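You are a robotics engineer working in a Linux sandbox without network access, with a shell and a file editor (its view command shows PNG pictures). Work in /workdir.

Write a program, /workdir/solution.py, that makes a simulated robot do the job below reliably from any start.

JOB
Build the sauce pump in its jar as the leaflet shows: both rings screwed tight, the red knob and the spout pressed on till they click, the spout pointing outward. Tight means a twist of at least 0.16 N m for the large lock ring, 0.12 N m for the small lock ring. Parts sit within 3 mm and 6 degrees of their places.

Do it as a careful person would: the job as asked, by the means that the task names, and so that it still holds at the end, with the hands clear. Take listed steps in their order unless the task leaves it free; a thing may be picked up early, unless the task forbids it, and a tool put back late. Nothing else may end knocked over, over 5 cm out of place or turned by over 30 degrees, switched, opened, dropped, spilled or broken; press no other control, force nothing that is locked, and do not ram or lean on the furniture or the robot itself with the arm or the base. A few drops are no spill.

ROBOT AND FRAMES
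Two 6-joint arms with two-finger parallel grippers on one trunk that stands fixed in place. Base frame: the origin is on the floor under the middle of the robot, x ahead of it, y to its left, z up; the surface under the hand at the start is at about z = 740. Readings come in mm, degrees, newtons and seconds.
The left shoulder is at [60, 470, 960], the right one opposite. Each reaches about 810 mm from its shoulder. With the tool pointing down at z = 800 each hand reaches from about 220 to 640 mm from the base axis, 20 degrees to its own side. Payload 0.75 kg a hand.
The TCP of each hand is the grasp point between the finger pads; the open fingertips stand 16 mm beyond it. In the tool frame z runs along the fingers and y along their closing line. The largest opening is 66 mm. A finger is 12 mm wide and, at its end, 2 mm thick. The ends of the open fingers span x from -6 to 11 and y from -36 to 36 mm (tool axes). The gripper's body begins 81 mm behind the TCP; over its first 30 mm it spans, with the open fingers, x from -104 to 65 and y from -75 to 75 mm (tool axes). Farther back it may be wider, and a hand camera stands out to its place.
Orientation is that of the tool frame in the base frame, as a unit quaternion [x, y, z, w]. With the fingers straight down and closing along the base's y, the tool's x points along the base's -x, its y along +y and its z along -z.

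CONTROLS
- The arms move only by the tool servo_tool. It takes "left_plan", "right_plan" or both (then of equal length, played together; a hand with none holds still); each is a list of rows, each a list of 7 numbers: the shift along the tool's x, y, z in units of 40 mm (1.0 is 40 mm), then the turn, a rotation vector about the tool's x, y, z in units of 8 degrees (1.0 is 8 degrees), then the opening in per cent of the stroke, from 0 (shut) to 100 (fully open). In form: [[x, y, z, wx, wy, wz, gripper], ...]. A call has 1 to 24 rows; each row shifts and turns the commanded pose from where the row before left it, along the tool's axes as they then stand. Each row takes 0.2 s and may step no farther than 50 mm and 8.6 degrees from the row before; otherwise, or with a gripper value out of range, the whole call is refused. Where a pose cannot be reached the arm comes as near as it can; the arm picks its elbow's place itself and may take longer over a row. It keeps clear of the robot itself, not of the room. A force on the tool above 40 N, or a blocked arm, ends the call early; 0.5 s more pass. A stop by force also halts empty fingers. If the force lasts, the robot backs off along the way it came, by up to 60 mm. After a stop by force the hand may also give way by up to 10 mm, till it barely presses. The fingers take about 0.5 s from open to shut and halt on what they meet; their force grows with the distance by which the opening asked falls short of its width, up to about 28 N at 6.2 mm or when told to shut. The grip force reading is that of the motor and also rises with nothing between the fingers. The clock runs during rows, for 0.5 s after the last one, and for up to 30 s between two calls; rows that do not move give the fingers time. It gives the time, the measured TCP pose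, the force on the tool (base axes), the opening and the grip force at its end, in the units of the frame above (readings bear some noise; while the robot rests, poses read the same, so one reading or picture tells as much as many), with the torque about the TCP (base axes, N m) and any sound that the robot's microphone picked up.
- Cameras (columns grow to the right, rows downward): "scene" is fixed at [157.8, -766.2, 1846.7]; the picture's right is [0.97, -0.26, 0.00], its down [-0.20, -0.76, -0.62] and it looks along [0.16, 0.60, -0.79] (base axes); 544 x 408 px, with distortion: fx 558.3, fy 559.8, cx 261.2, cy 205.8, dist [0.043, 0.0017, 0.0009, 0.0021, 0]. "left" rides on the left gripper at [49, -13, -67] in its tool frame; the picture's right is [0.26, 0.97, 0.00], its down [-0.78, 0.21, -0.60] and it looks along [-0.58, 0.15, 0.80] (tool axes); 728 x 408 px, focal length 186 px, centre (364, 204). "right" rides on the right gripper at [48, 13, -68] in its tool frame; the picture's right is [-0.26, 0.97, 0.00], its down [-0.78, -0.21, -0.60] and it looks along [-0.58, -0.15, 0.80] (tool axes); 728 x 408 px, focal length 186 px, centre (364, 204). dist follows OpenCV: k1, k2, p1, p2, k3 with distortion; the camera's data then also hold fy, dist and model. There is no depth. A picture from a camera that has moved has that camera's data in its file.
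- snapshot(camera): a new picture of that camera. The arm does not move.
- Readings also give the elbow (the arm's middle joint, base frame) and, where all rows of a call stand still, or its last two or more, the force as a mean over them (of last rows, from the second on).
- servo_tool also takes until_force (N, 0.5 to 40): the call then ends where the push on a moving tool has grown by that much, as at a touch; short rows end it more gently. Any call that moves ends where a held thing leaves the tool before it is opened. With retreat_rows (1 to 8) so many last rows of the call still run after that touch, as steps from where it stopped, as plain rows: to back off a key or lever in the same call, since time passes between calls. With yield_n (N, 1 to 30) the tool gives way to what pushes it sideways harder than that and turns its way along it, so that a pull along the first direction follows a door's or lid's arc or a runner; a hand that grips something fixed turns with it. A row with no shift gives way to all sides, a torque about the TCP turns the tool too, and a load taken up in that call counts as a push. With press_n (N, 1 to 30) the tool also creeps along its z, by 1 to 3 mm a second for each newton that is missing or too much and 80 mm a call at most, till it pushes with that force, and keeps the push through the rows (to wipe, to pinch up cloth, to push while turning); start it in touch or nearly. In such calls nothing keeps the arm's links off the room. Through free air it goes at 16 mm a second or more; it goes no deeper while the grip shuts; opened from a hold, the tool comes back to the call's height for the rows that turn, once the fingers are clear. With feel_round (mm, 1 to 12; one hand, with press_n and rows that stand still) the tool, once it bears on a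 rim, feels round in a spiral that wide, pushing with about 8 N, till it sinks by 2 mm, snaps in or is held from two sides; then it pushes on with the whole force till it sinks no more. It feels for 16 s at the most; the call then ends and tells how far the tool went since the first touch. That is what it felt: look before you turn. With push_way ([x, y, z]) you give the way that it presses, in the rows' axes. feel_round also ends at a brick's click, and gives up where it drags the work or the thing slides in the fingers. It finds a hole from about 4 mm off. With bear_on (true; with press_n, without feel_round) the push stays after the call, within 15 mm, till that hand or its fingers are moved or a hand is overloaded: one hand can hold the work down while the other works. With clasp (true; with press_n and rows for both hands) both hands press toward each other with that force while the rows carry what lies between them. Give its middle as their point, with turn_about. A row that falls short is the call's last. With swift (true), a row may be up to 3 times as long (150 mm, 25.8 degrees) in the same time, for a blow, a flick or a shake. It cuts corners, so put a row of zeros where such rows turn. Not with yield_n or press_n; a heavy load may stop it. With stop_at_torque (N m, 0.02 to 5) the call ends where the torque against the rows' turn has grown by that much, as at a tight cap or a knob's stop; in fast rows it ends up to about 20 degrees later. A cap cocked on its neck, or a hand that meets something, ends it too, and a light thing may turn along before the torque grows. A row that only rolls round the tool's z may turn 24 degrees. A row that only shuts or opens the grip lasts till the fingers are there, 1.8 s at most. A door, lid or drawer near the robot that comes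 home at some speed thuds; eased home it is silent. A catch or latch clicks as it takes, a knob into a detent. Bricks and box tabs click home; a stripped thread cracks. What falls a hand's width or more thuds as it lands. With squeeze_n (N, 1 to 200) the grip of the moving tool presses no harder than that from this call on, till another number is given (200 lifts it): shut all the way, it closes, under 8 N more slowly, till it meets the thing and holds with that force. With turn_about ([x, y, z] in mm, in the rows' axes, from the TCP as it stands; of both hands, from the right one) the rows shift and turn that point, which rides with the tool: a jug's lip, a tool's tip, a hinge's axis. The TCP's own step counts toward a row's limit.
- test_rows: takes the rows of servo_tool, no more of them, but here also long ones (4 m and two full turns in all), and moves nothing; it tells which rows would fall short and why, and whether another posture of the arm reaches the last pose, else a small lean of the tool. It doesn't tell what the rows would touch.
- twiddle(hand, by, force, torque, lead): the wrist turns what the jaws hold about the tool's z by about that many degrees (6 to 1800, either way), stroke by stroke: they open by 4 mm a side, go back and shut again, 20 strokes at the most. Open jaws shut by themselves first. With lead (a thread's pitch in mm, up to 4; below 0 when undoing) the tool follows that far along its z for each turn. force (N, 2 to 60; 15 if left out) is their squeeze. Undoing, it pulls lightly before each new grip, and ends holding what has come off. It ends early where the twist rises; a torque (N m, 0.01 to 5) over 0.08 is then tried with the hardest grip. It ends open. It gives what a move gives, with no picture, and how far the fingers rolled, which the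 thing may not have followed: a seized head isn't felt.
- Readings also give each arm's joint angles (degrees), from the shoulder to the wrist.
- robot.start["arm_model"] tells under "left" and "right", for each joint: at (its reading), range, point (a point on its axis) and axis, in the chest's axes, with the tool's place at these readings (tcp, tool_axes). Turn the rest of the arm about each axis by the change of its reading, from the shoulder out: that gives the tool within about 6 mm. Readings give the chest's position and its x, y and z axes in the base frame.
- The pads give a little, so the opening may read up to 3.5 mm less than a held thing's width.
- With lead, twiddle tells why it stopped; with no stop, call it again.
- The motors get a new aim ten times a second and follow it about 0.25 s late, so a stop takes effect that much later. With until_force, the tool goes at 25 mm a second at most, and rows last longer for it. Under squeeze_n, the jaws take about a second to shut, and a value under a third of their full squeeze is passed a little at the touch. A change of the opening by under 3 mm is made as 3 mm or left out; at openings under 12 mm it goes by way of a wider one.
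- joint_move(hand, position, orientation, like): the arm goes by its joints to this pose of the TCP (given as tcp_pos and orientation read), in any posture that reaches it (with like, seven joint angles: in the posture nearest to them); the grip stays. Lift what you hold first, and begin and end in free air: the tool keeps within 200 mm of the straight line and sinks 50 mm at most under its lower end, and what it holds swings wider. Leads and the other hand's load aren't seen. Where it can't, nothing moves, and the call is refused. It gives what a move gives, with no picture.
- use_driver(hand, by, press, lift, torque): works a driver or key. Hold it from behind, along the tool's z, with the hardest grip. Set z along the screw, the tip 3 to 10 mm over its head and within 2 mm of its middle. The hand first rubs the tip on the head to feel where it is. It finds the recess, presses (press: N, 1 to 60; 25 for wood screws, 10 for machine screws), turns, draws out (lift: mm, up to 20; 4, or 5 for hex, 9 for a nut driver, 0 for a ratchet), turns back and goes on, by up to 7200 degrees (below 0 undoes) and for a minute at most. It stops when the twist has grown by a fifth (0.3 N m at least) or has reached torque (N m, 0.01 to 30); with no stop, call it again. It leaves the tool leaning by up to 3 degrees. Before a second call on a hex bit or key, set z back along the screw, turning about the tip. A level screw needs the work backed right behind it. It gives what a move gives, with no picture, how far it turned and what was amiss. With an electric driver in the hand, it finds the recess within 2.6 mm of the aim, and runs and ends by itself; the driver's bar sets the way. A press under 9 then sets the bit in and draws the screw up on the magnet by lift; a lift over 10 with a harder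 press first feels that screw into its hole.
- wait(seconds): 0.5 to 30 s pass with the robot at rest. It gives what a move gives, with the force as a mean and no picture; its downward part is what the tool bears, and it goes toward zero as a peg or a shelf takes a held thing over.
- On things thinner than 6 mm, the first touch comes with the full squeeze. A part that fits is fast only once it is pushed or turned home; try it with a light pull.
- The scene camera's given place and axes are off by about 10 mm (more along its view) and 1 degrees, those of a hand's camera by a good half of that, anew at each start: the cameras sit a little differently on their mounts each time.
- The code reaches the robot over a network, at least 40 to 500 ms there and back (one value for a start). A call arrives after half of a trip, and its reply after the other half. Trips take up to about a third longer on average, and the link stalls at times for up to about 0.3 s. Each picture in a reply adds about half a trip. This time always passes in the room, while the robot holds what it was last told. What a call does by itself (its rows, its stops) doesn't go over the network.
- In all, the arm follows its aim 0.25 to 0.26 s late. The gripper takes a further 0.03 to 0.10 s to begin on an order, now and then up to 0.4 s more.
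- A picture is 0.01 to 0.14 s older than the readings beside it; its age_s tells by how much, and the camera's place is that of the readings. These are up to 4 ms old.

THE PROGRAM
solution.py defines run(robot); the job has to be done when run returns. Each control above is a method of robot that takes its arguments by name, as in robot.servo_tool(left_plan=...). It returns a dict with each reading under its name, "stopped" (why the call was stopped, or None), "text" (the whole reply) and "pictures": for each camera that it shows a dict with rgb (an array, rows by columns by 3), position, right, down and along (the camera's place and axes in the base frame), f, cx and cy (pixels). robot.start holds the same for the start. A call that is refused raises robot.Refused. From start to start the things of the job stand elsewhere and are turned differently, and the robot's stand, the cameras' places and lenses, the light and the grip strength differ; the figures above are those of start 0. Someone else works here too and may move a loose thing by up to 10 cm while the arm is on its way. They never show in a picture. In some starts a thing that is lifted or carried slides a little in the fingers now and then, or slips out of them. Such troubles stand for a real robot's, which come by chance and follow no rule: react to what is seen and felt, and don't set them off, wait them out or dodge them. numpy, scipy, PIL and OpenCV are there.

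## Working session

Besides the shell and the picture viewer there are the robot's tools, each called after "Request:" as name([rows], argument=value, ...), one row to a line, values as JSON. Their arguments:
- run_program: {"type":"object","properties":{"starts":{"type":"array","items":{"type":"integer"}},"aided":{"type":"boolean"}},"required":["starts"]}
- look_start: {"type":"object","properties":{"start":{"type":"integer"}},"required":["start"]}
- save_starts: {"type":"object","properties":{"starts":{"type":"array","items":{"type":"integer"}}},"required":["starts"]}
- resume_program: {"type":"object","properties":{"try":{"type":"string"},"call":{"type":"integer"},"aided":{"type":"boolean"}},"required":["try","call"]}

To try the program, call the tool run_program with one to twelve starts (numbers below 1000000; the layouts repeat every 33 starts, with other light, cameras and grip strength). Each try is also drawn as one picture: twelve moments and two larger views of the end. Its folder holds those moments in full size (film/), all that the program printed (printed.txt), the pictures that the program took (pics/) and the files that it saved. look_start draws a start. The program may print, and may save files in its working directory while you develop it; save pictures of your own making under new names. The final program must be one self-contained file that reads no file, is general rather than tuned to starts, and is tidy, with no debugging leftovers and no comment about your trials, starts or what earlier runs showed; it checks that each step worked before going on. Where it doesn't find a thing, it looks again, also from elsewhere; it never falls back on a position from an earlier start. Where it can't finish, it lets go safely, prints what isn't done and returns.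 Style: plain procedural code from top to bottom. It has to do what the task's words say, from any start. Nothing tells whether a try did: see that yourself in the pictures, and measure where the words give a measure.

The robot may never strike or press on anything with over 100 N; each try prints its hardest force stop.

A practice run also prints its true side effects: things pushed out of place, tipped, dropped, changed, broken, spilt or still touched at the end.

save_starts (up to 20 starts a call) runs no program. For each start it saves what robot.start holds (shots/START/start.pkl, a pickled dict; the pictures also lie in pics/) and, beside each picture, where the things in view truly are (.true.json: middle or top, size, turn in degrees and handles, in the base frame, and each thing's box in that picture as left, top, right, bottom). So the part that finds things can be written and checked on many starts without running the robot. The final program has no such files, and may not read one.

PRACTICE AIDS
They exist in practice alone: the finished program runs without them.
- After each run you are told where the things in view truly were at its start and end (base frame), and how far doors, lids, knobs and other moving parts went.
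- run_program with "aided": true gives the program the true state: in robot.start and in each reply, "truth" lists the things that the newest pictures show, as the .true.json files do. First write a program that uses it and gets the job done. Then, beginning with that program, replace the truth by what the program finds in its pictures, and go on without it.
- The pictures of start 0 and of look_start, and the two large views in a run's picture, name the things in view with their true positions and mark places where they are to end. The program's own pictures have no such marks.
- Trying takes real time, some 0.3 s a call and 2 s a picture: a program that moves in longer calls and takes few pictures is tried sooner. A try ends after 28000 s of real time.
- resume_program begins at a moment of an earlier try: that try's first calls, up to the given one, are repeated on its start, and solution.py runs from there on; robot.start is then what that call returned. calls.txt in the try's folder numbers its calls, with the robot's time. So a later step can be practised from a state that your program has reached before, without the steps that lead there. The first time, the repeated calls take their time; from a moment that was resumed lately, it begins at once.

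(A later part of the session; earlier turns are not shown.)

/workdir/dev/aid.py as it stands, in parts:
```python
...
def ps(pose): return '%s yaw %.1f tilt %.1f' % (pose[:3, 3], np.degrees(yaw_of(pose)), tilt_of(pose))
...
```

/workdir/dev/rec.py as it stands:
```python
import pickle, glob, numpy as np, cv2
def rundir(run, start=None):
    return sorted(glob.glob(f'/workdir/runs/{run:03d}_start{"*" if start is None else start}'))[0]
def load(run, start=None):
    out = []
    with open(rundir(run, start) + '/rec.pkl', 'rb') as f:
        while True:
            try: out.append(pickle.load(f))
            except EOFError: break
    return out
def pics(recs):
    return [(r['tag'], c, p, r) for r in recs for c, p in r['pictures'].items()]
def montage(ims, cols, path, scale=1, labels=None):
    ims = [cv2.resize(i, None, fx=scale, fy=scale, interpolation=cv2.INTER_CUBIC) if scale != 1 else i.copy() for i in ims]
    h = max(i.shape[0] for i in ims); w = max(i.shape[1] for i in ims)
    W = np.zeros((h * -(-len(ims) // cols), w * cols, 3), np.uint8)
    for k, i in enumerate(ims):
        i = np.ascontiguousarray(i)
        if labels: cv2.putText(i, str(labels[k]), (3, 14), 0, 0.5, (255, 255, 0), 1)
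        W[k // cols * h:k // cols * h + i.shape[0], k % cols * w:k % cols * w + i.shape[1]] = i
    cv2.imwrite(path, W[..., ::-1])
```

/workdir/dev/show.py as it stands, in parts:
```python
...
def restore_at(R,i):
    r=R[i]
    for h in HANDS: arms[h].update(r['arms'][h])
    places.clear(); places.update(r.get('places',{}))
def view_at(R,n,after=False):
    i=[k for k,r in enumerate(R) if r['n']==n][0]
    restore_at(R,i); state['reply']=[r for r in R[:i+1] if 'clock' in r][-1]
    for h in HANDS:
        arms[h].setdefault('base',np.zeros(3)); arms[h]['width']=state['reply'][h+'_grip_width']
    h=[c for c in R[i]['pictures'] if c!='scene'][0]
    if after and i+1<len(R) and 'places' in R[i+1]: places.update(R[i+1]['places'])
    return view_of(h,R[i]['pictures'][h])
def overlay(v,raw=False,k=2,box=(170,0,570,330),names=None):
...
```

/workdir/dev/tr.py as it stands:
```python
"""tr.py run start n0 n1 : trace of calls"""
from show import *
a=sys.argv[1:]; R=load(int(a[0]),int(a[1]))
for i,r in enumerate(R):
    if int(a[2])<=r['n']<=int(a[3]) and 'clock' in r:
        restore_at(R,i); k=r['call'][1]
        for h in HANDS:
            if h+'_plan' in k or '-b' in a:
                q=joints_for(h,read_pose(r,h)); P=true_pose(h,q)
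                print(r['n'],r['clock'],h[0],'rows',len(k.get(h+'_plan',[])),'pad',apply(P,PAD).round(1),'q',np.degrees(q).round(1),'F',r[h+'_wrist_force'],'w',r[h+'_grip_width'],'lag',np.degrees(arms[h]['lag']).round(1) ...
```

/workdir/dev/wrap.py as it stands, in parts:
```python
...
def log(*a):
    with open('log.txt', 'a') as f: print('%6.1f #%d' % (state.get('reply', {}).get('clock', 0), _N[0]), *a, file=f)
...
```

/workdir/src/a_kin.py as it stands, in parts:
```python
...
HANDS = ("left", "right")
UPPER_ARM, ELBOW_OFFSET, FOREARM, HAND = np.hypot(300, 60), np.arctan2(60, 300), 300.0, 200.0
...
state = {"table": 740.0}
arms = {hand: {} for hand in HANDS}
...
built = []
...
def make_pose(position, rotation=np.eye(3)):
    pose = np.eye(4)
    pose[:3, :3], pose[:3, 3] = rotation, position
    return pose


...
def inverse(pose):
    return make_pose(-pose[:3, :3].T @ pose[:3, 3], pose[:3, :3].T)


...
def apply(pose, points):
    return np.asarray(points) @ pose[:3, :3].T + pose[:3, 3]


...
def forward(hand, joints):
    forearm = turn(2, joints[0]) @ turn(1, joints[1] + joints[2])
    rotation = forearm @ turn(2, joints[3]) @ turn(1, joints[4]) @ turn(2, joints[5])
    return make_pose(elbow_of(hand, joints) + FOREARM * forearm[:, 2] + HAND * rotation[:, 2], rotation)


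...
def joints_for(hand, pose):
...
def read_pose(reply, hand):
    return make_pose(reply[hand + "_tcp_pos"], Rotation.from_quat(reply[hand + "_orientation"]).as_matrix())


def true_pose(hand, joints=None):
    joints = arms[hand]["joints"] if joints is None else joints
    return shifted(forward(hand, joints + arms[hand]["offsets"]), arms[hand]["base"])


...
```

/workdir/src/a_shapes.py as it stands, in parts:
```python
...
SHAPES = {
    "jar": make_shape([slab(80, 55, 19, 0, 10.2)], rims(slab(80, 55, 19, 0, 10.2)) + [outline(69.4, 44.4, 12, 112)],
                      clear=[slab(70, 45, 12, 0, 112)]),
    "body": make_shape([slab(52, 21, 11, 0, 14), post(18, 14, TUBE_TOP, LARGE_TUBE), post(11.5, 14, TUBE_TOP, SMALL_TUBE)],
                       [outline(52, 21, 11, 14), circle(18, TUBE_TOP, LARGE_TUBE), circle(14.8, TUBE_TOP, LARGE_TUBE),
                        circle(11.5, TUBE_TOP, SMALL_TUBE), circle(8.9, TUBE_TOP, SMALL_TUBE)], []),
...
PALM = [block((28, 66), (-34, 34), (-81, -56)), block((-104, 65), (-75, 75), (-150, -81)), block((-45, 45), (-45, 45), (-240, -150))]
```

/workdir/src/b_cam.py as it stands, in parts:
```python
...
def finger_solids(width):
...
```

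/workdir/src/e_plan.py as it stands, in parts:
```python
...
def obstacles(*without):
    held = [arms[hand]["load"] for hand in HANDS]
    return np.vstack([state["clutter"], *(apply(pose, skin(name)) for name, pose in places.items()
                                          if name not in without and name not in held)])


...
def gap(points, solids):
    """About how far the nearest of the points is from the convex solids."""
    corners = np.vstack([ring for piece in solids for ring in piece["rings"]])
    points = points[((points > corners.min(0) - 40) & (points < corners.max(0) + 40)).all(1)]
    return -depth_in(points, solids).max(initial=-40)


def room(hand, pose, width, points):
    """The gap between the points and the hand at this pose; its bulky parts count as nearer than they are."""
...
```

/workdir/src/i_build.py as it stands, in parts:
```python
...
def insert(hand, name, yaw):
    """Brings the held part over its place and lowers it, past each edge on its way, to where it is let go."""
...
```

```bash
cd /workdir; cat > dev/lg.sh <<'E'
#!/bin/sh
# lg.sh run start from to : log lines between two call numbers
awk -v a=$3 -v b=$4 '{n=substr($2,2)+0} $2 ~ /^#/ && n>=a && n<=b' /workdir/runs/$(printf %03d $1)_start$2/log.txt | grep -v -e FOUND -e CHECKP | sed 's/  */ /g' | cut -c1-${5:-170}
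E
chmod +x dev/lg.sh; dev/lg.sh 35 99 425 470 | grep -v refit; echo; dev/lg.sh 35 100 47 170 | grep -v -e refit -e 'truth small'
```

```text
 734.4 #426 sighted first collar share 0.71 colour 0.09
 734.4 #426 truth first collar [317.0, -120.0, 745.0] yaw -129.0 tilt 0
 734.4 #426 SEARCH first collar [ 258.58 -240.75 746.38]
 750.2 #434 found 0.6218119223363142 [ 258.56 -240.77 741.36] yaw 0.0 tilt 0.0
 750.2 #434 truth first collar [317.0, -120.0, 745.0] yaw -129.0 tilt 0
 750.2 #434 PICK first collar right cost 8.6 [ 256.69 -238.9 760.4 ] yaw 135.0 tilt 156.0
 756.0 #436 sighted first collar share 0.70 colour 0.13
 756.0 #436 truth first collar [317.0, -120.0, 745.0] yaw -129.0 tilt 0
 756.0 #436 SEARCH first collar [ 258.56 -240.77 746.51]
 771.6 #444 found 0.5026695177385749 [ 258.42 -241.24 741.62] yaw 0.0 tilt 0.0
 771.6 #444 truth first collar [317.0, -120.0, 745.0] yaw -129.0 tilt 0
 771.6 #444 PICK first collar right cost 8.6 [ 256.55 -239.37 760.66] yaw 135.0 tilt 156.0
 777.5 #446 sighted first collar share 0.71 colour 0.14
 777.5 #446 truth first collar [317.0, -120.0, 745.0] yaw -129.0 tilt 0
 777.5 #446 SEARCH first collar [ 258.42 -241.24 746.77]
 793.4 #454 found 0.5850779467502609 [ 258.48 -241.26 741.47] yaw 0.0 tilt 0.0
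 793.4 #454 truth first collar [317.0, -120.0, 745.0] yaw -129.0 tilt 0
 793.4 #454 PICK first collar right cost 8.6 [ 256.61 -239.38 760.51] yaw 135.0 tilt 156.0
 799.2 #456 sighted first collar share 0.68 colour 0.13
 799.2 #456 truth first collar [317.0, -120.0, 745.0] yaw -129.0 tilt 0
 799.2 #456 SEARCH first collar [ 258.48 -241.26 746.62]
 814.9 #464 found 0.6099317641840593 [ 258.48 -241.04 741.4 ] yaw 0.0 tilt 0.0
 814.9 #464 truth first collar [317.0, -120.0, 745.0] yaw -129.0 tilt 0
 814.9 #464 Traceback (most recent call last):
 814.9 #464 real time 916

 97.6 #49 sighted small ring share 0.43 colour 1.00
 99.0 #51 sighted small ring share 0.47 colour 1.00
 102.2 #54 settled 0 [ 0.16 -0.84 -0.22]
 103.2 #55 width 32.4 33.0
 104.6 #57 in hand small ring [-0.49 -0.16 0.24] [-0.1 -1.49 0.07] share 0.42 n 142
 104.6 #57 PARK small ring [ 285. -165. 741.01] yaw -105.0 tilt 0.0
 109.7 #59 in hand small ring [-0.22 0. 0.26] [ 0.06 -1. 0.02] share 0.43 n 141
 113.3 #62 set [ 284.79 -164.41 740.47] yaw -104.9 tilt 0.2 [-0.3 0.9 0.9]
 116.1 #65 sighted small ring share 0.43 colour 1.00
 116.1 #65 STATION [354. 96. 741.52] ['small ball'] left
 116.1 #65 PICK small ball left cost 5.2 [340.26 126.31 758.95] yaw 105.0 tilt 180.0
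 124.0 #68 sighted small ball share 0.63 colour 0.99
 125.2 #70 sighted small ball share 0.65 colour 0.99
 128.6 #73 settled 0 [-0.19 -0.19 -0.11]
 129.6 #74 width 12.2 32.9
 131.0 #76 in hand small ball [0.47 0.01 0.02] [-0. -0.1 -0. ] share 0.54 n 15
 131.0 #76 PARK small ball [330. 360. 741.01] yaw 0.0 tilt 0.0
 134.8 #78 in hand small ball [-0.06 0.13 -0.14] [0.01 0.15 0.01] share 0.45 n 15
 138.4 #81 set [329.89 359.76 739.96] yaw 0.0 tilt 0.2 [ 0. -0.7 4.5]
 142.1 #84 sighted small ball share 0.68 colour 1.00
 142.1 #84 STATION [354. 96. 741.52] [] left
 142.1 #84 SLIDE left [-193.04 -19.58 -0. ] [476.31 106.46 846.52] yaw 81.2 tilt 180.0
 146.1 #86 sighted jar share 0.44 colour 0.73
 146.1 #86 truth jar [552.0, 120.0, 796.0] yaw -8.0 tilt 0
 147.3 #88 sighted jar share 0.49 colour 0.74
 147.3 #88 truth jar [552.0, 120.0, 796.0] yaw -8.0 tilt 0
 150.9 #91 settled 0 [0.06 0.1 0.25]
 152.9 #93 slid 0.00 [ 2.3 0.38 -0.42] force [-4.97 -0.5 9. ] read [ 1.4 2. -10.8] 2.8
 152.9 #94 truth jar [550.0, 119.0, 796.0] yaw -8.0 tilt 0
 154.5 #95 slid 0.11 [-2.16 -1.18 -0.2 ] force [-4.63 -0.45 9. ] read [13.8 -6.8 -5.5] 2.8
 154.5 #96 truth jar [533.0, 119.0, 796.0] yaw -8.0 tilt 0
 156.0 #97 slid 0.22 [-1.44 -1.4 -0.3 ] force [-4.95 -0.63 9. ] read [12.5 -6.6 -6.7] 2.8
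 156.0 #98 truth jar [510.0, 118.0, 796.0] yaw -7.0 tilt 0
 157.6 #99 slid 0.33 [-1.92 -2.2 -0.09] force [-5.17 -0.84 9. ] read [10.7 -5.1 -7.2] 2.8
 157.6 #100 truth jar [490.0, 116.0, 796.0] yaw -8.0 tilt 0
 159.1 #101 slid 0.44 [-1.09 -1.02 -0.19] force [-5.46 -1.17 9. ] read [11.9 -5.8 -7.6] 2.8
 159.1 #102 truth jar [467.0, 113.0, 796.0] yaw -8.0 tilt 0
 160.7 #103 slid 0.56 [ 0.71 0.14 -0.2 ] force [-5.62 -1.32 9. ] read [ 9.7 -5.5 -8.1] 2.8
 160.7 #104 truth jar [444.0, 110.0, 796.0] yaw -7.0 tilt 0
 162.2 #105 slid 0.67 [ 1.02 -0.27 -0.3 ] force [-5.51 -1.3 9. ] read [10.5 -5.5 -7.7] 2.8
 162.2 #106 truth jar [422.0, 108.0, 796.0] yaw -7.0 tilt 0
 163.8 #107 slid 0.78 [ 0.51 -0.07 -0.3 ] force [-5.36 -1.34 9. ] read [ 9.3 -4.7 -8.3] 2.8
 163.8 #108 truth jar [401.0, 105.0, 796.0] yaw -7.0 tilt 0
 165.3 #109 slid 0.89 [ 0.8 0.52 -0.3 ] force [-5.29 -1.35 9. ] read [ 9.1 -5.9 -8.9] 2.8
 165.3 #110 truth jar [380.0, 103.0, 796.0] yaw -7.0 tilt 0
 166.9 #111 slid 1.00 [-0.52 0.23 -0.4 ] force [-5.17 -1.27 9. ] read [ 8.7 -6.6 -8.2] 2.8
 166.9 #112 truth jar [360.0, 100.0, 796.0] yaw -7.0 tilt 0
 168.0 #113 slid 1.00 [-0.02 0.52 -0.2 ] force [-5.24 -1.24 9. ] read [ 1.9 3.9 -6.6] 2.8
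 168.0 #114 truth jar [358.0, 99.0, 796.0] yaw -7.0 tilt 0
 172.2 #118 sighted jar share 0.56 colour 0.55
 172.2 #118 truth jar [356.0, 99.0, 796.0] yaw -7.0 tilt 0
 172.2 #118 PICK body left cost 5.0 [508.29 275.79 869.52] yaw 129.5 tilt 180.0
 176.6 #120 sighted body share 0.56 colour 0.02
 176.6 #120 truth body [491.0, 304.0, 806.0] yaw 130.0 tilt 0
 176.6 #120 SEARCH body [487.91 300.47 806.52]
 187.0 #128 found 0.2777029255136071 [488.32 300.43 740.46] yaw 129.3 tilt 0.0
 187.0 #128 truth body [491.0, 304.0, 806.0] yaw 130.0 tilt 0
 187.0 #128 PICK body left cost 5.0 [508.59 275.67 869.46] yaw 129.3 tilt 180.0
 190.1 #130 sighted body share 0.54 colour 0.02
 190.1 #130 truth body [491.0, 304.0, 806.0] yaw 130.0 tilt 0
 190.1 #130 SEARCH body [488.32 300.43 806.46]
 200.5 #138 found 0.27659019922689215 [488.31 300.4 740.35] yaw 129.5 tilt 0.0
 200.5 #138 truth body [491.0, 304.0, 806.0] yaw 130.0 tilt 0
 200.5 #138 PICK body left cost 5.0 [508.68 275.73 869.35] yaw 129.5 tilt 180.0
 203.8 #140 sighted body share 0.53 colour 0.02
 203.8 #140 truth body [491.0, 304.0, 806.0] yaw 130.0 tilt 0
 203.8 #140 SEARCH body [488.31 300.4 806.35]
 214.1 #148 found 0.2733639320135569 [488.29 300.59 740.4 ] yaw 129.4 tilt 0.0
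 214.1 #148 truth body [491.0, 304.0, 806.0] yaw 130.0 tilt 0
 214.1 #148 PICK body left cost 5.0 [508.58 275.85 869.4 ] yaw 129.4 tilt 180.0
 217.4 #150 sighted body share 0.55 colour 0.02
 217.4 #150 truth body [491.0, 304.0, 806.0] yaw 130.0 tilt 0
 217.4 #150 SEARCH body [488.29 300.59 806.4 ]
 227.9 #158 found 0.27553156798485906 [488.31 300.44 740.38] yaw 129.4 tilt 0.0
 227.9 #158 truth body [491.0, 304.0, 806.0] yaw 130.0 tilt 0
 227.9 #158 PICK body left cost 5.0 [508.62 275.71 869.38] yaw 129.4 tilt 180.0
 230.7 #160 sighted body share 0.56 colour 0.02
 230.7 #160 truth body [491.0, 304.0, 806.0] yaw 130.0 tilt 0
 230.7 #160 SEARCH body [488.31 300.44 806.38]
 241.0 #168 found 0.3007022507923972 [488.28 300.38 740.37] yaw 129.5 tilt 0.0
 241.0 #168 truth body [491.0, 304.0, 806.0] yaw 130.0 tilt 0
 241.0 #168 Traceback (most recent call last):
 241.0 #168 real time 306
```

```bash
cd /workdir; dev/lg.sh 35 104 100 140 | grep -v -e refit -e 'truth jar' -e slid; python3 - <<'E'
import sys; sys.path.insert(0,'/workdir/dev')
from show import *
ims=[]
for s,n in ((99,426),(100,120)):
    ims.append(overlay(view_at(load(35,s),n,True),True,1.5,(170,40,590,408)))
montage(ims,2,'/workdir/tmp/o.png')
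E
grep -h sighted runs/03[2-5]*/log.txt | awk '{print $4,$5,$(NF-2),$NF}' | sed 's/ share//' | awk '{k=$1" "$2; if($2+0>0||$2=="0.00")k=$1; s[k]=s[k]" "$(NF-1)"/"$NF} END{for(k in s)print k":"substr(s[k],1,170)}'
```

```text
 221.9 #118 sighted jar share 0.57 colour 0.19
 221.9 #118 SEARCH jar [317.4 -23.17 797.08]
 235.2 #126 found 0.2613683004540323 [317.26 -22.62 741.35] yaw 89.1 tilt 0.0
 235.2 #126 PICK body left cost 6.8 [600.74 166.62 868.8 ] yaw 163.3 tilt 168.0
 245.3 #129 sighted body share 0.60 colour 0.61
 245.3 #129 truth body [605.0, 145.0, 806.0] yaw -76.0 tilt 0
 247.5 #131 sighted body share 0.52 colour 0.67
 247.5 #131 truth body [605.0, 145.0, 806.0] yaw -76.0 tilt 0
 249.6 #133 sighted body share 0.52 colour 0.66
 249.6 #133 truth body [605.0, 145.0, 806.0] yaw -76.0 tilt 0
 254.6 #136 settled 0 [-0.16 0.24 0.14]
 256.4 #137 width 35.6 32.3
 258.2 #139 in hand body [-0.06 0.2 0.22] [-0.07 -0.26 0.83] share 0.56 n 136
 258.2 #140 >> servo_tool stopped in row 5 (left hand): the force on the tool passed its limit at 40 N (the readings are from after the stop); the commanded pose is now t
 260.9 #140 Traceback (most recent call last):
 260.9 #140 real time 304
jar: 0.44/0.73 0.49/0.74 0.56/0.55 0.59/0.34 0.56/0.34 0.55/0.15 0.57/0.33 0.58/0.34 0.57/0.19
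first collar: 0.02/0.00 0.63/0.30 0.61/0.29 0.64/0.30 0.60/0.30 0.64/0.31 0.61/0.29 0.63/0.30 0.61/0.29 0.00/0.49 0.02/0.00 0.64/0.18 0.62/0.15 0.63/0.12 0.70/0.93 0.76/0.95 0.76/0.83
rod: 0.60/0.85 0.60/0.82 0.58/0.86 0.63/0.87 0.56/0.87 0.55/0.83
lid: 0.49/0.99 0.50/0.98 0.55/0.94 0.53/0.94 0.49/1.00 0.48/0.99
body: 0.59/0.66 0.56/0.04 0.55/0.66 0.56/0.67 0.56/0.02 0.54/0.02 0.53/0.02 0.55/0.02 0.56/0.02 0.46/0.41 0.45/0.43 0.60/0.61 0.52/0.67 0.52/0.66 0.57/0.59 0.55/0.03 0.53/0.53
small ball: 0.64/1.00 0.59/0.96 0.63/0.99 0.65/0.99 0.68/1.00 0.56/0.99 0.77/0.94 0.53/1.00 0.63/1.00
second collar: 0.55/0.00 0.57/0.00 0.56/0.00 0.62/0.00 0.56/0.00 0.75/0.81 0.80/0.81 0.82/0.88
bush: 0.61/1.00 0.55/1.00 0.60/1.00 0.57/1.00 0.61/1.00 0.56/1.00
large ball: 0.69/0.92 0.57/0.89 0.66/0.93 0.53/0.97 0.43/0.71 0.45/0.68 0.58/0.96 0.56/0.95
small ring: 0.45/1.00 0.46/1.00 0.43/1.00 0.47/1.00 0.43/1.00 0.48/1.00 0.47/1.00 0.49/1.00 0.48/1.00
knob: 0.66/1.00 0.71/1.00 0.65/1.00
large ring: 0.45/1.00 0.43/1.00 0.38/0.88 0.36/0.88 0.47/1.00 0.48/1.00
spring: 0.43/0.72 0.50/0.70 0.44/0.64 0.39/0.63 0.55/0.67 0.53/0.61
```

View /workdir/tmp/o.png

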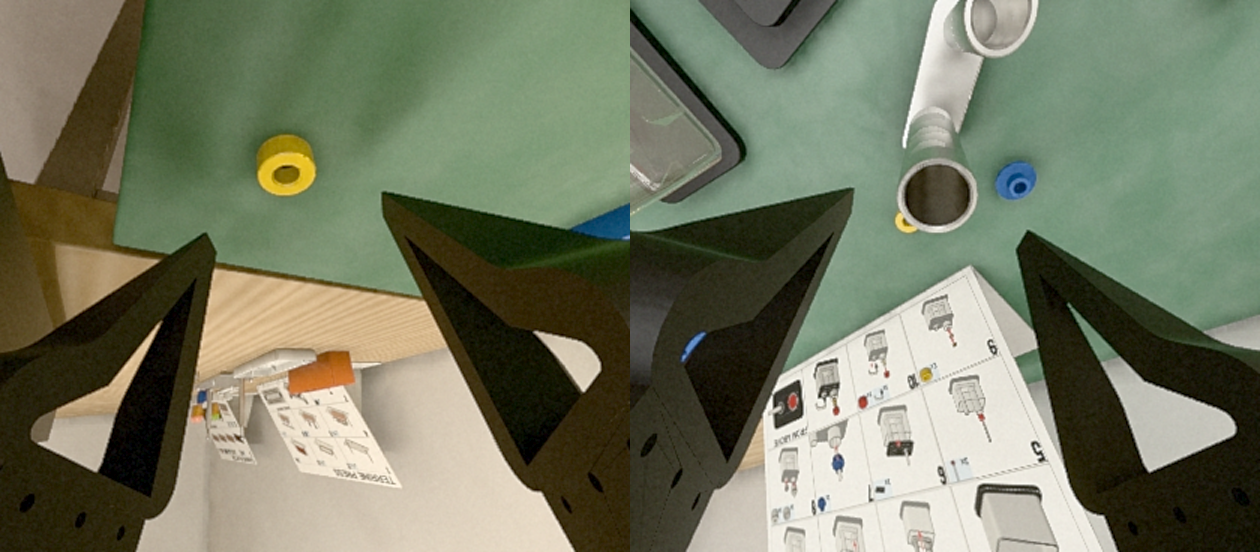

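```bash
cd /workdir; python3 dev/tr.py 35 104 136 140; cat > dev/rows.py <<'E'
"""rows.py run start n : the commanded path of a call with the model's gaps"""
from show import *
a=sys.argv[1:]; R=load(int(a[0]),int(a[1])); i=[k for k,r in enumerate(R) if r['n']==int(a[2])][0]
ck=sorted(glob.glob(rundir(int(a[0]),int(a[1]))+'/ck_*.pkl'))[0]; st=pickle.load(open(ck,'rb'))[0]; state.update(st); restore_at(R,i); built[:]=R[i]['built']
for h in HANDS:
  P=arms[h]['command'].copy(); pts=obstacles(); w=round(arms[h]['width'])
  for row in R[i]['call'][1].get(h+'_plan',[]):
    P=P@make_pose(np.array(row[:3])*40,Rotation.from_rotvec(np.radians(np.array(row[3:6])*8)).as_matrix())
    q=joints_for(h,P); T=true_pose(h,q); L=apply(inverse(T),pts); ld=arms[h]['load']
    print(h[0],T[:3,3].round(),np.degrees(q).round(),'room %.0f fing %.0f palm %.0f'%(room(h,T,w,pts),gap(L,finger_solids(w)),gap(L,PALM)), 'load %.0f %s'%(gap(apply(inverse(T@arms[h]['grip']),pts),SHAPES[ld]['bulk']),ps(T@arms[h]['grip'])) if ld else '')
print([l for l in R[i]['text'].split('\n') if 'force' in l or 'stop' in l or 'tcp' in l])
E
python3 dev/rows.py 35 104 140 | cut -c1-330 | (head -9; tail -1);  python3 -c "
import cv2
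a=cv2.imread('runs/035_start104/film.png'); cv2.imwrite('tmp/o.png',a[600:])"
```

```text
136 254.6 l rows 2 pad [601.3 166.7 857.6] q [-30.1  55.2  38.3   5.   77.2  -8.4] F [-1.4, 0.4, 1.9] w 48.0 lag [-0.  -0.2  0.3  0.4 -0.5  0.2]
137 256.4 l rows 1 pad [600.8 166.6 856.3] q [-30.2  55.3  38.3   5.1  77.2  -8.4] F [-1.5, 0.6, 5.0] w 35.6 lag [-0.1 -0.2  0.2  0.4 -0.4  0.2]
138 258.2 l rows 4 pad [598.7 167.9 870.4] q [-30.3  55.8  34.5   5.2  81.6  -7.9] F [1.0, -1.0, -6.7] w 35.6 lag [-0.1 -0.2  0.2  0.4 -0.4  0.2]
140 260.9 l rows 20 pad [573.9 182.4 864.1] q [-30.3  53.8  39.1   5.2  85.6  -7. ] F [5.4, -2.6, 3.8] w 35.6 lag [-0.  -0.7 -0.3  0.3 -0.2  0. ]
l [593. 171. 920.] [-30.  51.  37.   6.  82.  -8.] room 24 fing 40 palm 31 load 40 [603.   142.86 791.43] yaw -77.7 tilt 1.2
l [586. 175. 941.] [-30.  48.  39.   6.  84.  -7.] room 33 fing 40 palm 40 load 40 [595.93 146.87 812.73] yaw -77.7 tilt 1.2
l [579. 179. 962.] [-30.  45.  39.   6.  86.  -7.] room 33 fing 40 palm 40 load 40 [588.88 150.87 834.03] yaw -77.7 tilt 1.2
l [572. 183. 984.] [-30.  43.  39.   6.  88.  -7.] room 33 fing 40 palm 40 load 40 [581.86 154.85 855.35] yaw -77.7 tilt 1.2
l [ 567.  186. 1009.] [-30.  41.  38.   6.  91.  -7.] room 33 fing 40 palm 40 load 40 [577.61 157.2  880.96] yaw -77.7 tilt 1.6
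l [ 559.  190. 1030.] [-30.  40.  36.   6.  94.  -7.] room 33 fing 40 palm 40 load 40 [570.47 161.23 902.26] yaw -77.6 tilt 1.6
l [ 540.  174. 1026.] [-33.  37.  43.   6.  91.  -9.] room 33 fing 40 palm 40 load 40 [550.13 145.35 898.09] yaw -78.4 tilt 1.3
l [ 522.  158. 1026.] [-35.  34.  47.   6.  89. -10.] room 33 fing 40 palm 40 load 40 [530.81 128.89 897.84] yaw -79.4 tilt 1.2
l [ 503.  142. 1026.] [-38.  33.  50.   6.  88. -12.] room 33 fing 40 palm 40 load 40 [511.48 112.44 897.65] yaw -80.5 tilt 1.2
```

View /workdir/tmp/o.png

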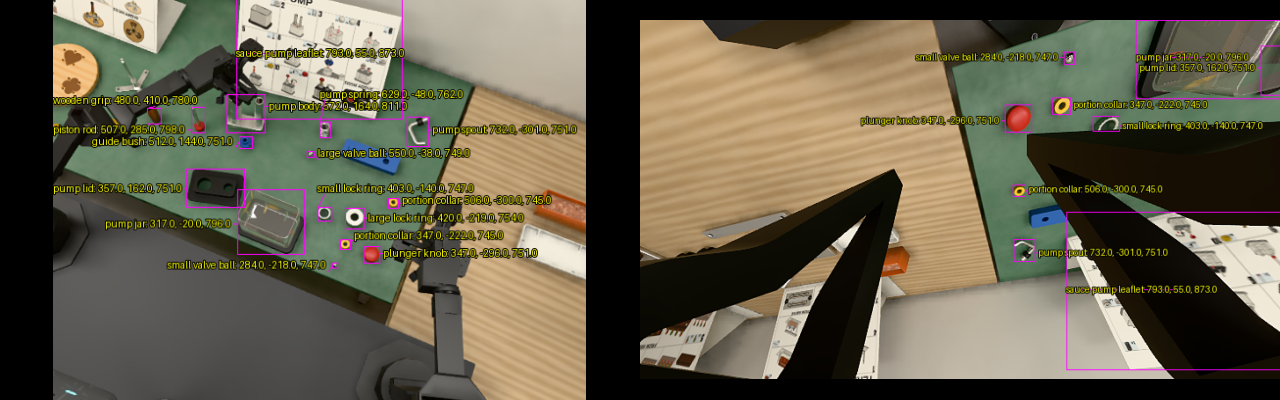

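```bash
cd /workdir; cat > dev/t38.py <<'E'
from offl import *
D=[]
for d in glob.glob('/workdir/runs/035_*')+glob.glob('/workdir/runs/033_*')+glob.glob('/workdir/runs/028_*'):
    R=load(int(d.split('/')[-1][:3]),int(d.split('start')[-1]))
    for r in R:
        if 'clock' in r and r['call'][0]=='servo_tool':
            for h in HANDS:
                if h+'_plan' in r['call'][1] and not r['tag'].startswith(('slide','screw')): D.append((r[h+'_joint angles'][3]-11.3,np.linalg.norm(r[h+'_wrist_force'])))
D=np.array(D)
for a in range(10,130,10):
    m=(D[:,0]>=a)&(D[:,0]<a+10)
    if m.any(): print(a,m.sum(),np.percentile(D[m,1],[50,90,100]))
E
python3 dev/t38.py; python3 dev/rows.py 35 104 140 | tail -1
```

```text
10 14 [ 9.1  11.07 11.76]
20 34 [ 8.15 10.36 11.2 ]
30 37 [ 8.06 10.29 10.78]
40 124 [4.99 8.86 9.97]
50 111 [2.56 6.88 8.03]
60 156 [ 4.44  6.66 11.36]
70 211 [3.98 5.17 6.96]
80 166 [ 3.88  5.36 11.19]
90 75 [2.05 4.4  7.81]
100 171 [3.4  4.32 8.35]
110 71 [ 3.36  4.13 12.37]
120 70 [2.23 3.5  5.74]
['left_tcp_pos: [572.1, 192.0, 874.6]', 'left_wrist_force: [5.4, -2.6, 3.8]', 'left_finger_force: 33.2', 'right_tcp_pos: [298.3, -391.4, 1003.4]', 'right_wrist_force: [-0.1, 0.1, 0.4]', 'right_finger_force: 0.0', 'stops so far: 1, the hardest at 40 N', 'stopped in row 5 (left hand): the force on the tool passed its limit at 40 N (the readings are from after the stop); the commanded pose is now the measured one']
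```

```bash
cd /workdir; python3 - <<'E'
import sys; sys.path.insert(0,'/workdir/dev')
from show import *
R=load(35,104)
f=sorted(glob.glob('/workdir/runs/035_start104/film/*'))[-1]; a=cv2.imread(f)[...,::-1]; print(a.shape)
a=cv2.resize(a[:220,100:400],None,fx=2.2,fy=2.2,interpolation=cv2.INTER_CUBIC)
montage([a,overlay(view_at(R,139,True),True,1,(0,0,728,408))],2,'/workdir/tmp/o.png')
for n in (137,138,140):
    r=[r for r in R if r['n']==n][0]; print(r['left_joint angles'],r['left_moment'],r['left_wrist_force'],r['clock'])
print([ (t['name'],t['centre'],t['tilt']) for t in [r for r in R if r['n']==139][0]['truth'] if 'body' in t['name'] or 'leaf' in t['name']])
E
```

```text
(400, 640, 3)
[30.2, 55.5, 0.0, 38.0, -5.1, 77.3, 8.3] [0.06, 0.18, -0.02] [-1.5, 0.6, 5.0] 256.4
[30.3, 56.0, 0.0, 34.4, -5.2, 81.6, 7.8] [0.01, -0.09, -0.02] [1.0, -1.0, -6.7] 258.2
[30.3, 53.9, 0.0, 39.0, -5.2, 85.6, 6.9] [-0.09, 0.07, -0.03] [5.4, -2.6, 3.8] 260.9
[('pump body', [601.0, 147.0, 820.0], 1), ('sauce pump leaflet', [793.0, 55.0, 873.0], 0)]
```

View /workdir/tmp/o.png

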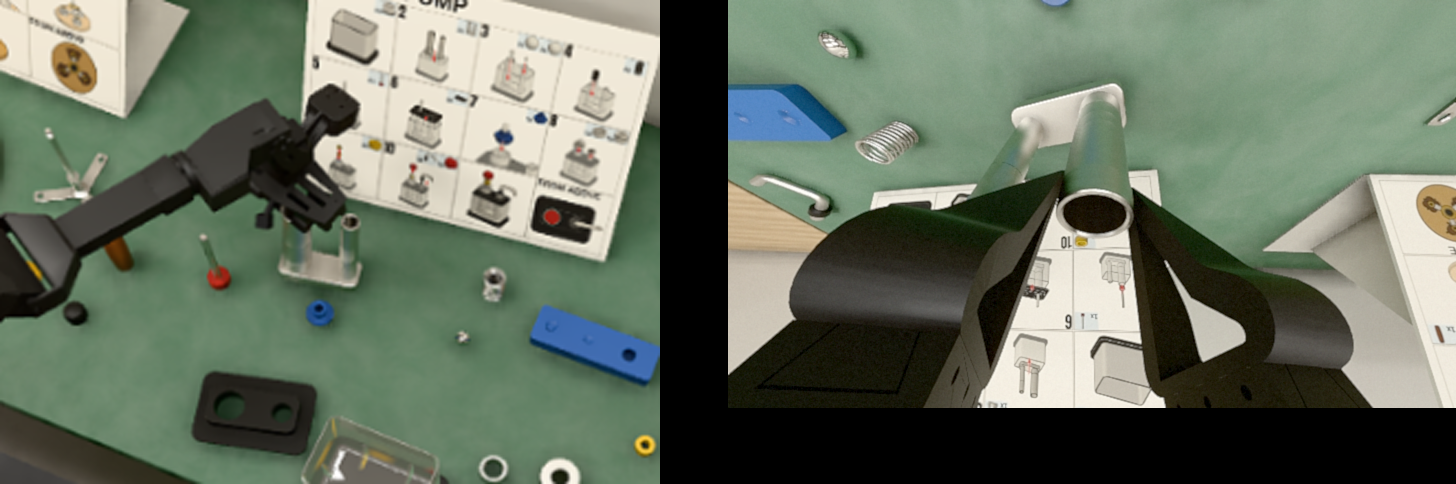

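```bash
cd /workdir; cat > dev/t39.py <<'E'
from show import *
D=[]
for d in sorted(glob.glob('/workdir/runs/0[0-3][0-9]_*')):
    run=int(d.split('/')[-1][:3])
    if run in(31,34) or run<7 or 28<run<31: continue
    try: R=load(run,int(d.split('start')[-1]))
    except Exception: continue
    last=None
    for r in R:
        if 'clock' in r:
          if r['call'][0]=='servo_tool' and last and 'arms' in r and not r['stopped'] and 'reach' not in r['text'] and 'press_n' not in r['call'][1]:
            for h in HANDS:
                if h+'_plan' in r['call'][1] and 'command' in r['arms'][h] and len(r['call'][1][h+'_plan'])<24:
                    arms[h].update(r['arms'][h]); P=arms[h]['command'].copy()
                    for row in r['call'][1][h+'_plan']: P=P@make_pose(np.array(row[:3])*40,Rotation.from_rotvec(np.radians(np.array(row[3:6])*8)).as_matrix())
                    c=joints_for(h,P); q=joints_for(h,read_pose(r,h)); q0=joints_for(h,read_pose(last,h))
                    out=UPPER_ARM*np.sin(q[1]+ELBOW_OFFSET)+FOREARM*np.sin(q[1]+q[2]); tcp=np.linalg.norm((forward(h,q)[:3,3]-arms[h]['shoulder'])[:2])
                    if abs(c-q).max()<.1 and (c[1]<q0[1]-.012) and (out>520 or arms[h].get('load')=='body'): D.append((out,tcp,np.degrees(q[1]-c[1]),np.degrees(q[1]-q0[1]),arms[h].get('load'),d[-12:],r['n']))
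          last=r
D.sort(key=lambda x:x[0])
for x in [x for x in D if x[4]=='body' or x[0]>550]: print('%.0f %.0f err %.2f moved %.2f'%x[:4],*x[4:])
E
python3 dev/t39.py | tail -45
```

```text
Traceback (most recent call last):
  File "/workdir/dev/t39.py", line 11, in <module>
    if r['call'][0]=='servo_tool' and last and 'arms' in r and not r['stopped'] and 'reach' not in r['text'] and 'press_n' not in r['call'][1]:
       ~^^^^^^^^
KeyError: 'call'
```

```bash
cd /workdir; sed -i 's/run<7 or/run<12 or/' dev/t39.py; python3 dev/t39.py | tail -45
```

```text
562 611 err 2.00 moved -1.57 None s/013_start0 49
562 598 err 2.41 moved -5.26 None /033_start99 110
562 602 err 1.75 moved -2.04 large ball /035_start99 108
564 569 err 1.64 moved -2.26 small ball 035_start103 159
566 578 err 0.81 moved -0.55 spout s/024_start0 396
566 607 err 2.24 moved -1.64 large ball /033_start99 96
566 619 err -0.52 moved -3.58 None s/013_start0 47
566 579 err 0.98 moved 0.17 None s/024_start0 397
567 579 err 1.27 moved -0.21 None s/024_start0 381
567 579 err 1.28 moved 0.01 None s/024_start0 382
567 580 err 1.17 moved -0.03 None s/024_start0 380
567 580 err 1.07 moved -0.38 None s/024_start0 379
568 580 err 0.88 moved -0.75 None s/024_start0 378
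571 609 err 1.77 moved -0.47 large ball /035_start99 115
571 609 err 0.90 moved -2.33 large ball /035_start99 112
573 572 err 0.18 moved -0.95 None s/013_start0 9
574 612 err 0.10 moved -2.00 large ball /035_start99 110
574 678 err 2.05 moved -1.83 large ring 035_start103 306
574 572 err 1.07 moved -0.15 None s/013_start0 11
574 615 err 0.50 moved -2.00 large ball /033_start99 100
574 572 err 1.23 moved 0.16 None s/013_start0 12
575 572 err 2.28 moved -0.19 None s/013_start0 8
576 644 err 1.50 moved -3.49 spout s/021_start0 344
576 572 err 2.74 moved -0.44 None s/013_start0 6
576 571 err 1.32 moved 0.02 None s/013_start0 7
576 571 err 1.72 moved 0.20 None s/013_start0 13
576 618 err 0.37 moved -1.35 large ball /033_start99 98
577 612 err 2.03 moved -0.04 None /033_start99 109
577 574 err 2.38 moved 0.01 None s/013_start0 5
577 646 err 2.04 moved -0.30 None s/021_start0 341
577 613 err 2.07 moved -0.81 large ball /033_start99 108
577 614 err 2.00 moved 0.11 large ball /033_start99 103
577 648 err 2.10 moved -0.04 None s/021_start0 340
578 648 err 1.93 moved -0.02 None s/021_start0 339
578 615 err 2.28 moved -0.19 large ball /033_start99 107
579 615 err 2.55 moved -0.34 large ball /033_start99 106
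579 612 err 1.42 moved -2.42 None 035_start104 132
582 610 err 1.98 moved 0.50 body 035_start104 138
586 657 err 2.03 moved -3.66 None s/025_start3 31
586 658 err 1.67 moved -0.08 None s/025_start3 36
587 656 err 2.19 moved -0.05 jar s/025_start3 38
587 659 err 1.75 moved 0.11 None s/025_start3 34
587 653 err 3.16 moved -0.07 jar s/025_start3 40
588 642 err 2.48 moved -1.78 spout s/023_start0 340
589 652 err 4.69 moved 0.16 jar s/025_start3 42
```

```bash
cd /workdir; python3 - <<'E'
import sys; sys.path.insert(0,'/workdir/dev')
from show import *
for run,s,lo,hi in ((25,3,36,52),(33,99,0,0)):
  R=load(run,s)
  for r in R:
    if lo<=r['n']<=hi and 'clock' in r and r['call'][0]=='servo_tool':
        for h in HANDS:
            if h+'_plan' in r['call'][1]:
                arms[h].update(r['arms'][h]); P=arms[h]['command'].copy()
                for row in r['call'][1][h+'_plan']: P=P@make_pose(np.array(row[:3])*40,Rotation.from_rotvec(np.radians(np.array(row[3:6])*8)).as_matrix())
                c=joints_for(h,P); q=joints_for(h,read_pose(r,h)); print(r['n'],np.degrees(q)[1:3],'err',np.degrees(q-c),r[h+'_wrist_force'],r['stopped'] and r['stopped'][:70])
for run,s in ((32,99),(35,99),(35,103)):
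  for r in load(run,s):
    if 'clock' in r and r['call'][0]=='servo_tool':
        for h in HANDS:
            if h+'_plan' in r['call'][1] and r['arms'][h]['load']=='body' and len(r['call'][1][h+'_plan'])>3:
                arms[h].update(r['arms'][h]); q=joints_for(h,read_pose(r,h)); out=UPPER_ARM*np.sin(q[1]+ELBOW_OFFSET)+FOREARM*np.sin(q[1]+q[2])
                print(s,r['n'],round(out),round(np.linalg.norm((forward(h,q)[:3,3]-arms[h]['shoulder'])[:2])),np.degrees(q)[1:3],r[h+'_wrist_force'])
E
```

```text
36 [59.97 38.48] err [ 0.13  1.67 -1.07 -0.26  0.64  0.37] [5.2, -6.2, 0.3] None
38 [59.92 38.17] err [ 0.16  2.19 -0.37 -0.45  0.53  0.62] [3.5, -3.4, -9.2] None
40 [59.85 37.31] err [ 0.31  3.16  0.67 -0.64  0.14  0.57] [0.7, -0.5, -12.9] None
42 [60.01 33.48] err [-0.02  4.69  1.31 -1.45  0.27 -1.94] [2.7, -5.0, -19.1] None
44 [57.3  41.79] err [ -5.33  22.81 -28.91  34.63  16.1  -78.85] [-10.5, 14.9, 2.1] stopped in row 4 (left hand): the force on the tool passed its limit a
46 [42.29 72.4 ] err [ 1.71  5.51 -0.26  0.73 -0.83 -2.27] [19.0, -14.9, -8.5] None
48 [41.79 73.49] err [ 3.32  3.73 -0.44  1.54 -0.23 -0.79] [13.9, -5.6, -9.2] None
50 [41.43 74.35] err [ 3.28  2.92  0.22  1.46 -0.71 -0.7 ] [10.8, -3.2, -7.2] None
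52 [41.45 74.27] err [ 2.98  1.4   0.74  1.16 -0.43 -0.58] [1.7, 5.9, -8.5] None
99 68 530 564 [40.07 63.85] [0.4, -0.2, -5.5]
99 70 511 546 [32.85 50.46] [-0.1, 2.0, -3.9]
99 72 469 504 [22.49 72.29] [4.5, -5.1, -2.1]
99 80 463 501 [26.51 86.71] [-0.3, -0.4, -1.0]
99 81 532 566 [40.38 63.11] [1.7, -2.0, -5.8]
99 83 507 542 [31.59 52.74] [-2.4, 3.4, -4.4]
99 85 470 504 [22.64 72.18] [4.0, -6.4, -2.1]
99 90 464 502 [21.88 77.05] [0.2, -0.1, -1.6]
99 92 462 501 [26.33 87.21] [-1.2, -0.8, -1.3]
103 112 541 608 [43.44 60.47] [1.8, -0.5, -6.8]
103 114 542 619 [42.88 35.83] [1.9, -2.2, -2.1]
103 116 526 603 [36.35 51.05] [3.6, -9.3, -2.4]
103 121 522 604 [35.36 56.65] [0.7, -1.9, -2.5]
103 123 521 604 [38.07 67.9 ] [0.6, -0.9, -1.4]
```

```bash
cd /workdir; python3 - <<'E'
import sys; sys.path.insert(0,'/workdir/dev')
from show import *
W={}
for run,s in ((33,99),(35,99),(35,103),(35,100),(35,104)):
  last=None
  for r in load(run,s):
    if 'clock' in r and r['call'][0]=='servo_tool':
        for h in HANDS:
            l=r['arms'][h]['load']
            if h+'_plan' in r['call'][1] and l and r['tag'].startswith('pick'): W.setdefault(l,[]).append(r[h+'_wrist_force'][2])
print(W)
E
dev/lg.sh 35 103 150 500 | grep -e SEAT -e felt -e stroke -e more -e 'truth lid' -e '>>' -e 'down' -e RELAY -e PARK | cut -c1-130
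```

```text
{'large ball': [-2.9, -2.5, -2.6], 'small ball': [-2.2, -2.2, -2.8, -2.7], 'spring': [-3.7, -3.0, -3.2], 'rod': [-2.8, -3.3, -3.3], 'lid': [-4.1, -4.1, -4.3], 'bush': [-3.4, -3.4, -4.0], 'large ring': [-4.6, -4.5, -5.6], 'small ring': [-3.7, -3.5, -3.4, -3.9], 'body': [-5.8, -6.8, -6.7], 'first collar': [-3.0, -2.7], 'knob': [-3.4], 'second collar': [-1.8]}
 270.4 #196 down 107.32644980401346 [-2.2 4.2 -0.8]
 299.7 #220 down 85.61541356074815 [ 0.9 -1.6 0.6]
 303.9 #226 SEAT rod 2.3 tilt 0.3
 310.7 #229 truth lid [365.0, 140.0, 751.0] yaw -91.0 tilt 0
 311.9 #231 truth lid [365.0, 140.0, 751.0] yaw -91.0 tilt 0
 334.6 #249 truth lid [319.0, -45.0, 965.0] yaw 92.0 tilt 0
 335.7 #251 truth lid [320.0, -46.0, 955.0] yaw 92.0 tilt 0
 341.6 #256 truth lid [319.0, -45.0, 899.0] yaw 92.0 tilt 1
 342.9 #258 truth lid [319.0, -45.0, 885.0] yaw 92.0 tilt 1
 344.4 #259 down 98.84702637267844 [ 0.4 -0.8 0.1]
 344.4 #260 truth lid [319.0, -45.0, 864.0] yaw 92.0 tilt 1
 348.6 #265 SEAT lid 3.5 tilt 2.2
 348.6 #265 truth lid [319.0, -45.0, 860.0] yaw 92.0 tilt 4
 380.2 #291 down 125.5747579053293 [ 1.1 -0.1 6.6]
 384.3 #297 SEAT bush 0.8 tilt 0.2
 416.4 #326 >> servo_tool stopped in row 4 (right hand): it sank and bears again, or is held from two sides; the commanded pose is
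 427.9 #326 felt 117.4471636580547 [-0.7 0.1 1.6]
 430.0 #329 down 126.68645541347541 [ 0.6 -0.4 -1.5]
 434.1 #335 SEAT large ring 6.5 tilt 0.6
 449.4 #343 stroke 319.4836492438808 None moment 0.03 [0.08, 0.06, 0.08] [-0.9 -2.6 2.2] 46.0
 462.4 #350 stroke 639.2201724309764 None moment -0.05 [0.17, 0.11, 0.03] [0.6 2.1 0.7] 47.2
 474.4 #356 stroke 958.209021110362 None moment -0.03 [-0.05, 0.07, 0.06] [ 2.4 2.9 -0.3] 46.8
 483.2 #363 >> servo_tool stopped in row 10 (right hand): the torque grew by the amount asked; the commanded pose is now the measu
 485.6 #363 stroke 1079.8114408443487 stopped in row 10 (right hand): the torque grew by the amount asked; the commanded pose is n
 486.6 #364 more 121.16507535438139 [-0.07, 0.01, -0.05]
 487.6 #365 more 121.93868605769666 [-0.16, 0.03, 0.1]
 488.6 #366 more 123.02669422613829 [0.01, 0.12, 0.2]
 489.5 #367 more 123.95741910938307 [0.02, 0.15, 0.3]
 490.5 #368 more 125.05065687570391 [0.02, 0.2, 0.38]
 496.7 #374 SEAT large ring 1.3 tilt 0.2
 526.8 #396 >> servo_tool stopped in row 4 (right hand): it sank and bears again, or is held from two sides; the commanded pose is
 533.7 #396 felt 116.03578836062388 [0.7 0.2 0.4]
 535.8 #399 down 126.46742664546332 [ 0.3 -1.8 -1.9]
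 539.8 #405 SEAT small ring 6.8 tilt 0.2
 550.7 #413 stroke 149.2187812978834 None moment 0.0 [-0.04, 0.06, 0.02] [0.7 0.3 7.4] 32.0
 559.5 #419 stroke 298.53654753886326 None moment 0.02 [-0.1, 0.12, 0.04] [0. 0.4 0.4] 32.0
 567.2 #424 stroke 448.01321887604536 None moment 0.01 [-0.1, 0.2, 0.04] [ 1. 0.8 -0.3] 32.0
 575.0 #429 stroke 597.834967851577 None moment 0.01 [0.15, 0.14, 0.05] [2.8 2.6 0.3] 32.0
 582.7 #434 stroke 747.2540525835127 None moment -0.05 [0.03, 0.2, 0.07] [1.4 1.6 0.5] 32.0
 591.3 #440 stroke 896.8683754957679 None moment -0.02 [0.19, -0.12, 0.03] [3.1 5. 0.3] 32.0
 599.9 #446 stroke 1046.124893498333 None moment 0.02 [0.02, -0.23, 0.06] [-1.8 -4. 0. ] 32.0
 608.0 #454 >> servo_tool stopped in row 4 (right hand): the torque grew by the amount asked; the commanded pose is now the measur
 609.4 #454 stroke 1080.6144684655494 stopped in row 4 (right hand): the torque grew by the amount asked; the commanded pose is no
 610.3 #455 more 34.5703338894108 [0.16, -0.04, 0.06]
 611.3 #456 more 35.847512131226225 [0.18, 0.01, 0.1]
 612.3 #457 more 36.30452197756915 [0.09, 0.08, 0.26]
 613.2 #458 more 37.58681089583911 [0.15, 0.02, 0.34]
 618.4 #464 SEAT small ring 0.5 tilt 0.1
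 642.5 #484 down 149.49687680809268 [1.8 1.1 1.9]
 646.6 #490 SEAT first collar -0.6 tilt 0.0
```

```bash
cd /workdir; dev/lg.sh 35 103 305 330 | grep -v -e 'truth jar'; dev/lg.sh 35 103 385 397; python3 dev/tr.py 35 103 319 326 | cut -c1-170
```

```text
 394.5 #305 width 46.4 33.2
 395.9 #307 in hand large ring [-1.24 -0.11 1.29] [ 0.23 -0.37 -0.23] share 0.36 n 166
 402.7 #310 in hand large ring [-0.66 0.32 0.85] [-0.44 -1.36 0.37] share 0.51 n 162
 402.7 #310 pump [314.2 -48.09 757.31] yaw 92.4 tilt 0.0 moved [-0.21 -0.56 0.32] share 0.44 n 193
 404.1 #312 in hand large ring [ 0.1 0.04 -0.04] [-0.15 0.07 0.07] share 0.49 n 162
 404.1 #312 pump [314.26 -48.05 757.31] yaw 92.4 tilt 0.0 moved [ 0.03 -0.06 0.01] share 0.42 n 426
 407.2 #315 settled 0 [-0.25 -0.03 0. ]
 407.2 #315 truth large ring [321.0, -76.0, 973.0] yaw 110.0 tilt 2
 407.2 #315 over gate 197.5 [315.24 -78.06 959.82] yaw 107.4 tilt 0.3
 408.6 #316 past gate 187.73263008478227 [0.9 0.3 0.1]
 408.6 #317 truth large ring [321.0, -75.0, 959.0] yaw 110.0 tilt 2
 415.0 #323 settled 3 [-0.21 0.1 0.02]
 415.0 #323 truth large ring [321.0, -76.0, 912.0] yaw 110.0 tilt 1
 415.0 #323 over gate 136 [315.29 -77.93 898.34] yaw 107.9 tilt 0.0
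 416.4 #324 past gate 134.98199697053678 [-0.7 -3.2 10.7]
 416.4 #325 truth large ring [323.0, -76.0, 906.0] yaw 109.0 tilt 0
 416.4 #326 >> servo_tool stopped in row 4 (right hand): it sank and bears again, or is held from two sides; the commanded pose is now the measured one ['the right tool w
 427.9 #326 felt 117.4471636580547 [-0.7 0.1 1.6]
 427.9 #327 truth large ring [322.0, -74.0, 888.0] yaw 107.0 tilt 0
 430.0 #329 down 126.68645541347541 [ 0.6 -0.4 -1.5]
 430.0 #330 truth large ring [322.0, -74.0, 898.0] yaw 108.0 tilt 1
 513.8 #385 in hand small ring [-2.07 -0.28 0.82] [ 0.18 -1.3 -0.16] share 0.45 n 146
 520.9 #388 in hand small ring [-0.55 -0.2 1.65] [ 0.11 2.05 -0.06] share 0.44 n 144
 520.9 #388 pump [313.32 -46.54 757.06] yaw 93.1 tilt 0.0 moved [ 0.21 0.53 -0.34] share 0.40 n 283
 522.3 #390 in hand small ring [-0.18 -0.18 0.38] [ 0.09 -0.09 -0.06] share 0.51 n 143
 522.3 #390 pump [313.29 -46.52 757.01] yaw 93.0 tilt 0.0 moved [ 0.02 0.03 -0.05] share 0.37 n 578
 525.4 #393 settled 0 [-0.27 -0.53 0.83]
 525.4 #393 truth small ring [314.0, -8.0, 903.0] yaw 63.0 tilt 1
 525.4 #393 over gate 132.0 [311.13 -10.79 894.85] yaw -27.3 tilt 0.3
 526.8 #394 past gate 129.68508834103204 [-1.7 -0.9 11.2]
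 526.8 #395 truth small ring [316.0, -7.0, 895.0] yaw 63.0 tilt 2
 526.8 #396 >> servo_tool stopped in row 4 (right hand): it sank and bears again, or is held from two sides; the commanded pose is now the measured one ['the right tool w
 533.7 #396 felt 116.03578836062388 [0.7 0.2 0.4]
 533.7 #397 truth small ring [316.0, -10.0, 882.0] yaw 64.0 tilt 0
319 411.1 r rows 2 pad [316.4 -78.6 918.9] q [ 43.3  20.   93.5  36.7  62.4 -95. ] F [0.8, 0.1, 0.3] w 46.4 lag [ 0.2 -0.3 -0.2  0.5 -0.1 -0.1]
320 412.1 r rows 2 pad [316.2 -78.2 914. ] q [ 43.3  20.5  93.7  37.   62.  -95.6] F [0.1, 0.9, -0.7] w 46.4 lag [ 0.2 -0.4 -0.1  0.4 -0.1 -0.1]
321 413.1 r rows 2 pad [315.6 -78.8 913. ] q [ 43.3  20.4  94.   37.1  61.7 -95.6] F [4.5, 4.2, -1.8] w 46.4 lag [ 0.2 -0.6  0.2  0.4 -0.3 -0.1]
322 414.0 r rows 2 pad [315.2 -79.9 913.5] q [ 43.1  20.4  94.   37.1  62.2 -95.7] F [-1.3, 0.4, -3.3] w 46.4 lag [ 0.1 -0.6  0.   0.4 -0.2 -0.1]
323 415.0 r rows 2 pad [316.3 -79.  913.9] q [ 43.1  20.6  93.6  37.1  62.4 -95.6] F [-3.8, -3.0, -1.9] w 46.4 lag [ 0.1 -0.6 -0.   0.3 -0.3 -0. ]
324 416.4 r rows 4 pad [318.8 -78.4 907.8] q [ 42.8  20.9  94.5  38.1  60.6 -97.1] F [-0.7, -3.2, 10.7] w 46.0 lag [ 0.1 -0.6 -0.1  0.3 -0.3 -0. ]
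326 427.9 r rows 4 pad [317.2 -77.1 890.3] q [ 43.5  21.8  96.7  38.4  56.8 -97.3] F [-0.7, 0.1, 1.6] w 46.0 lag [ 0.1 -0.6 -0.1  0.3 -0.3 -0. ]
```

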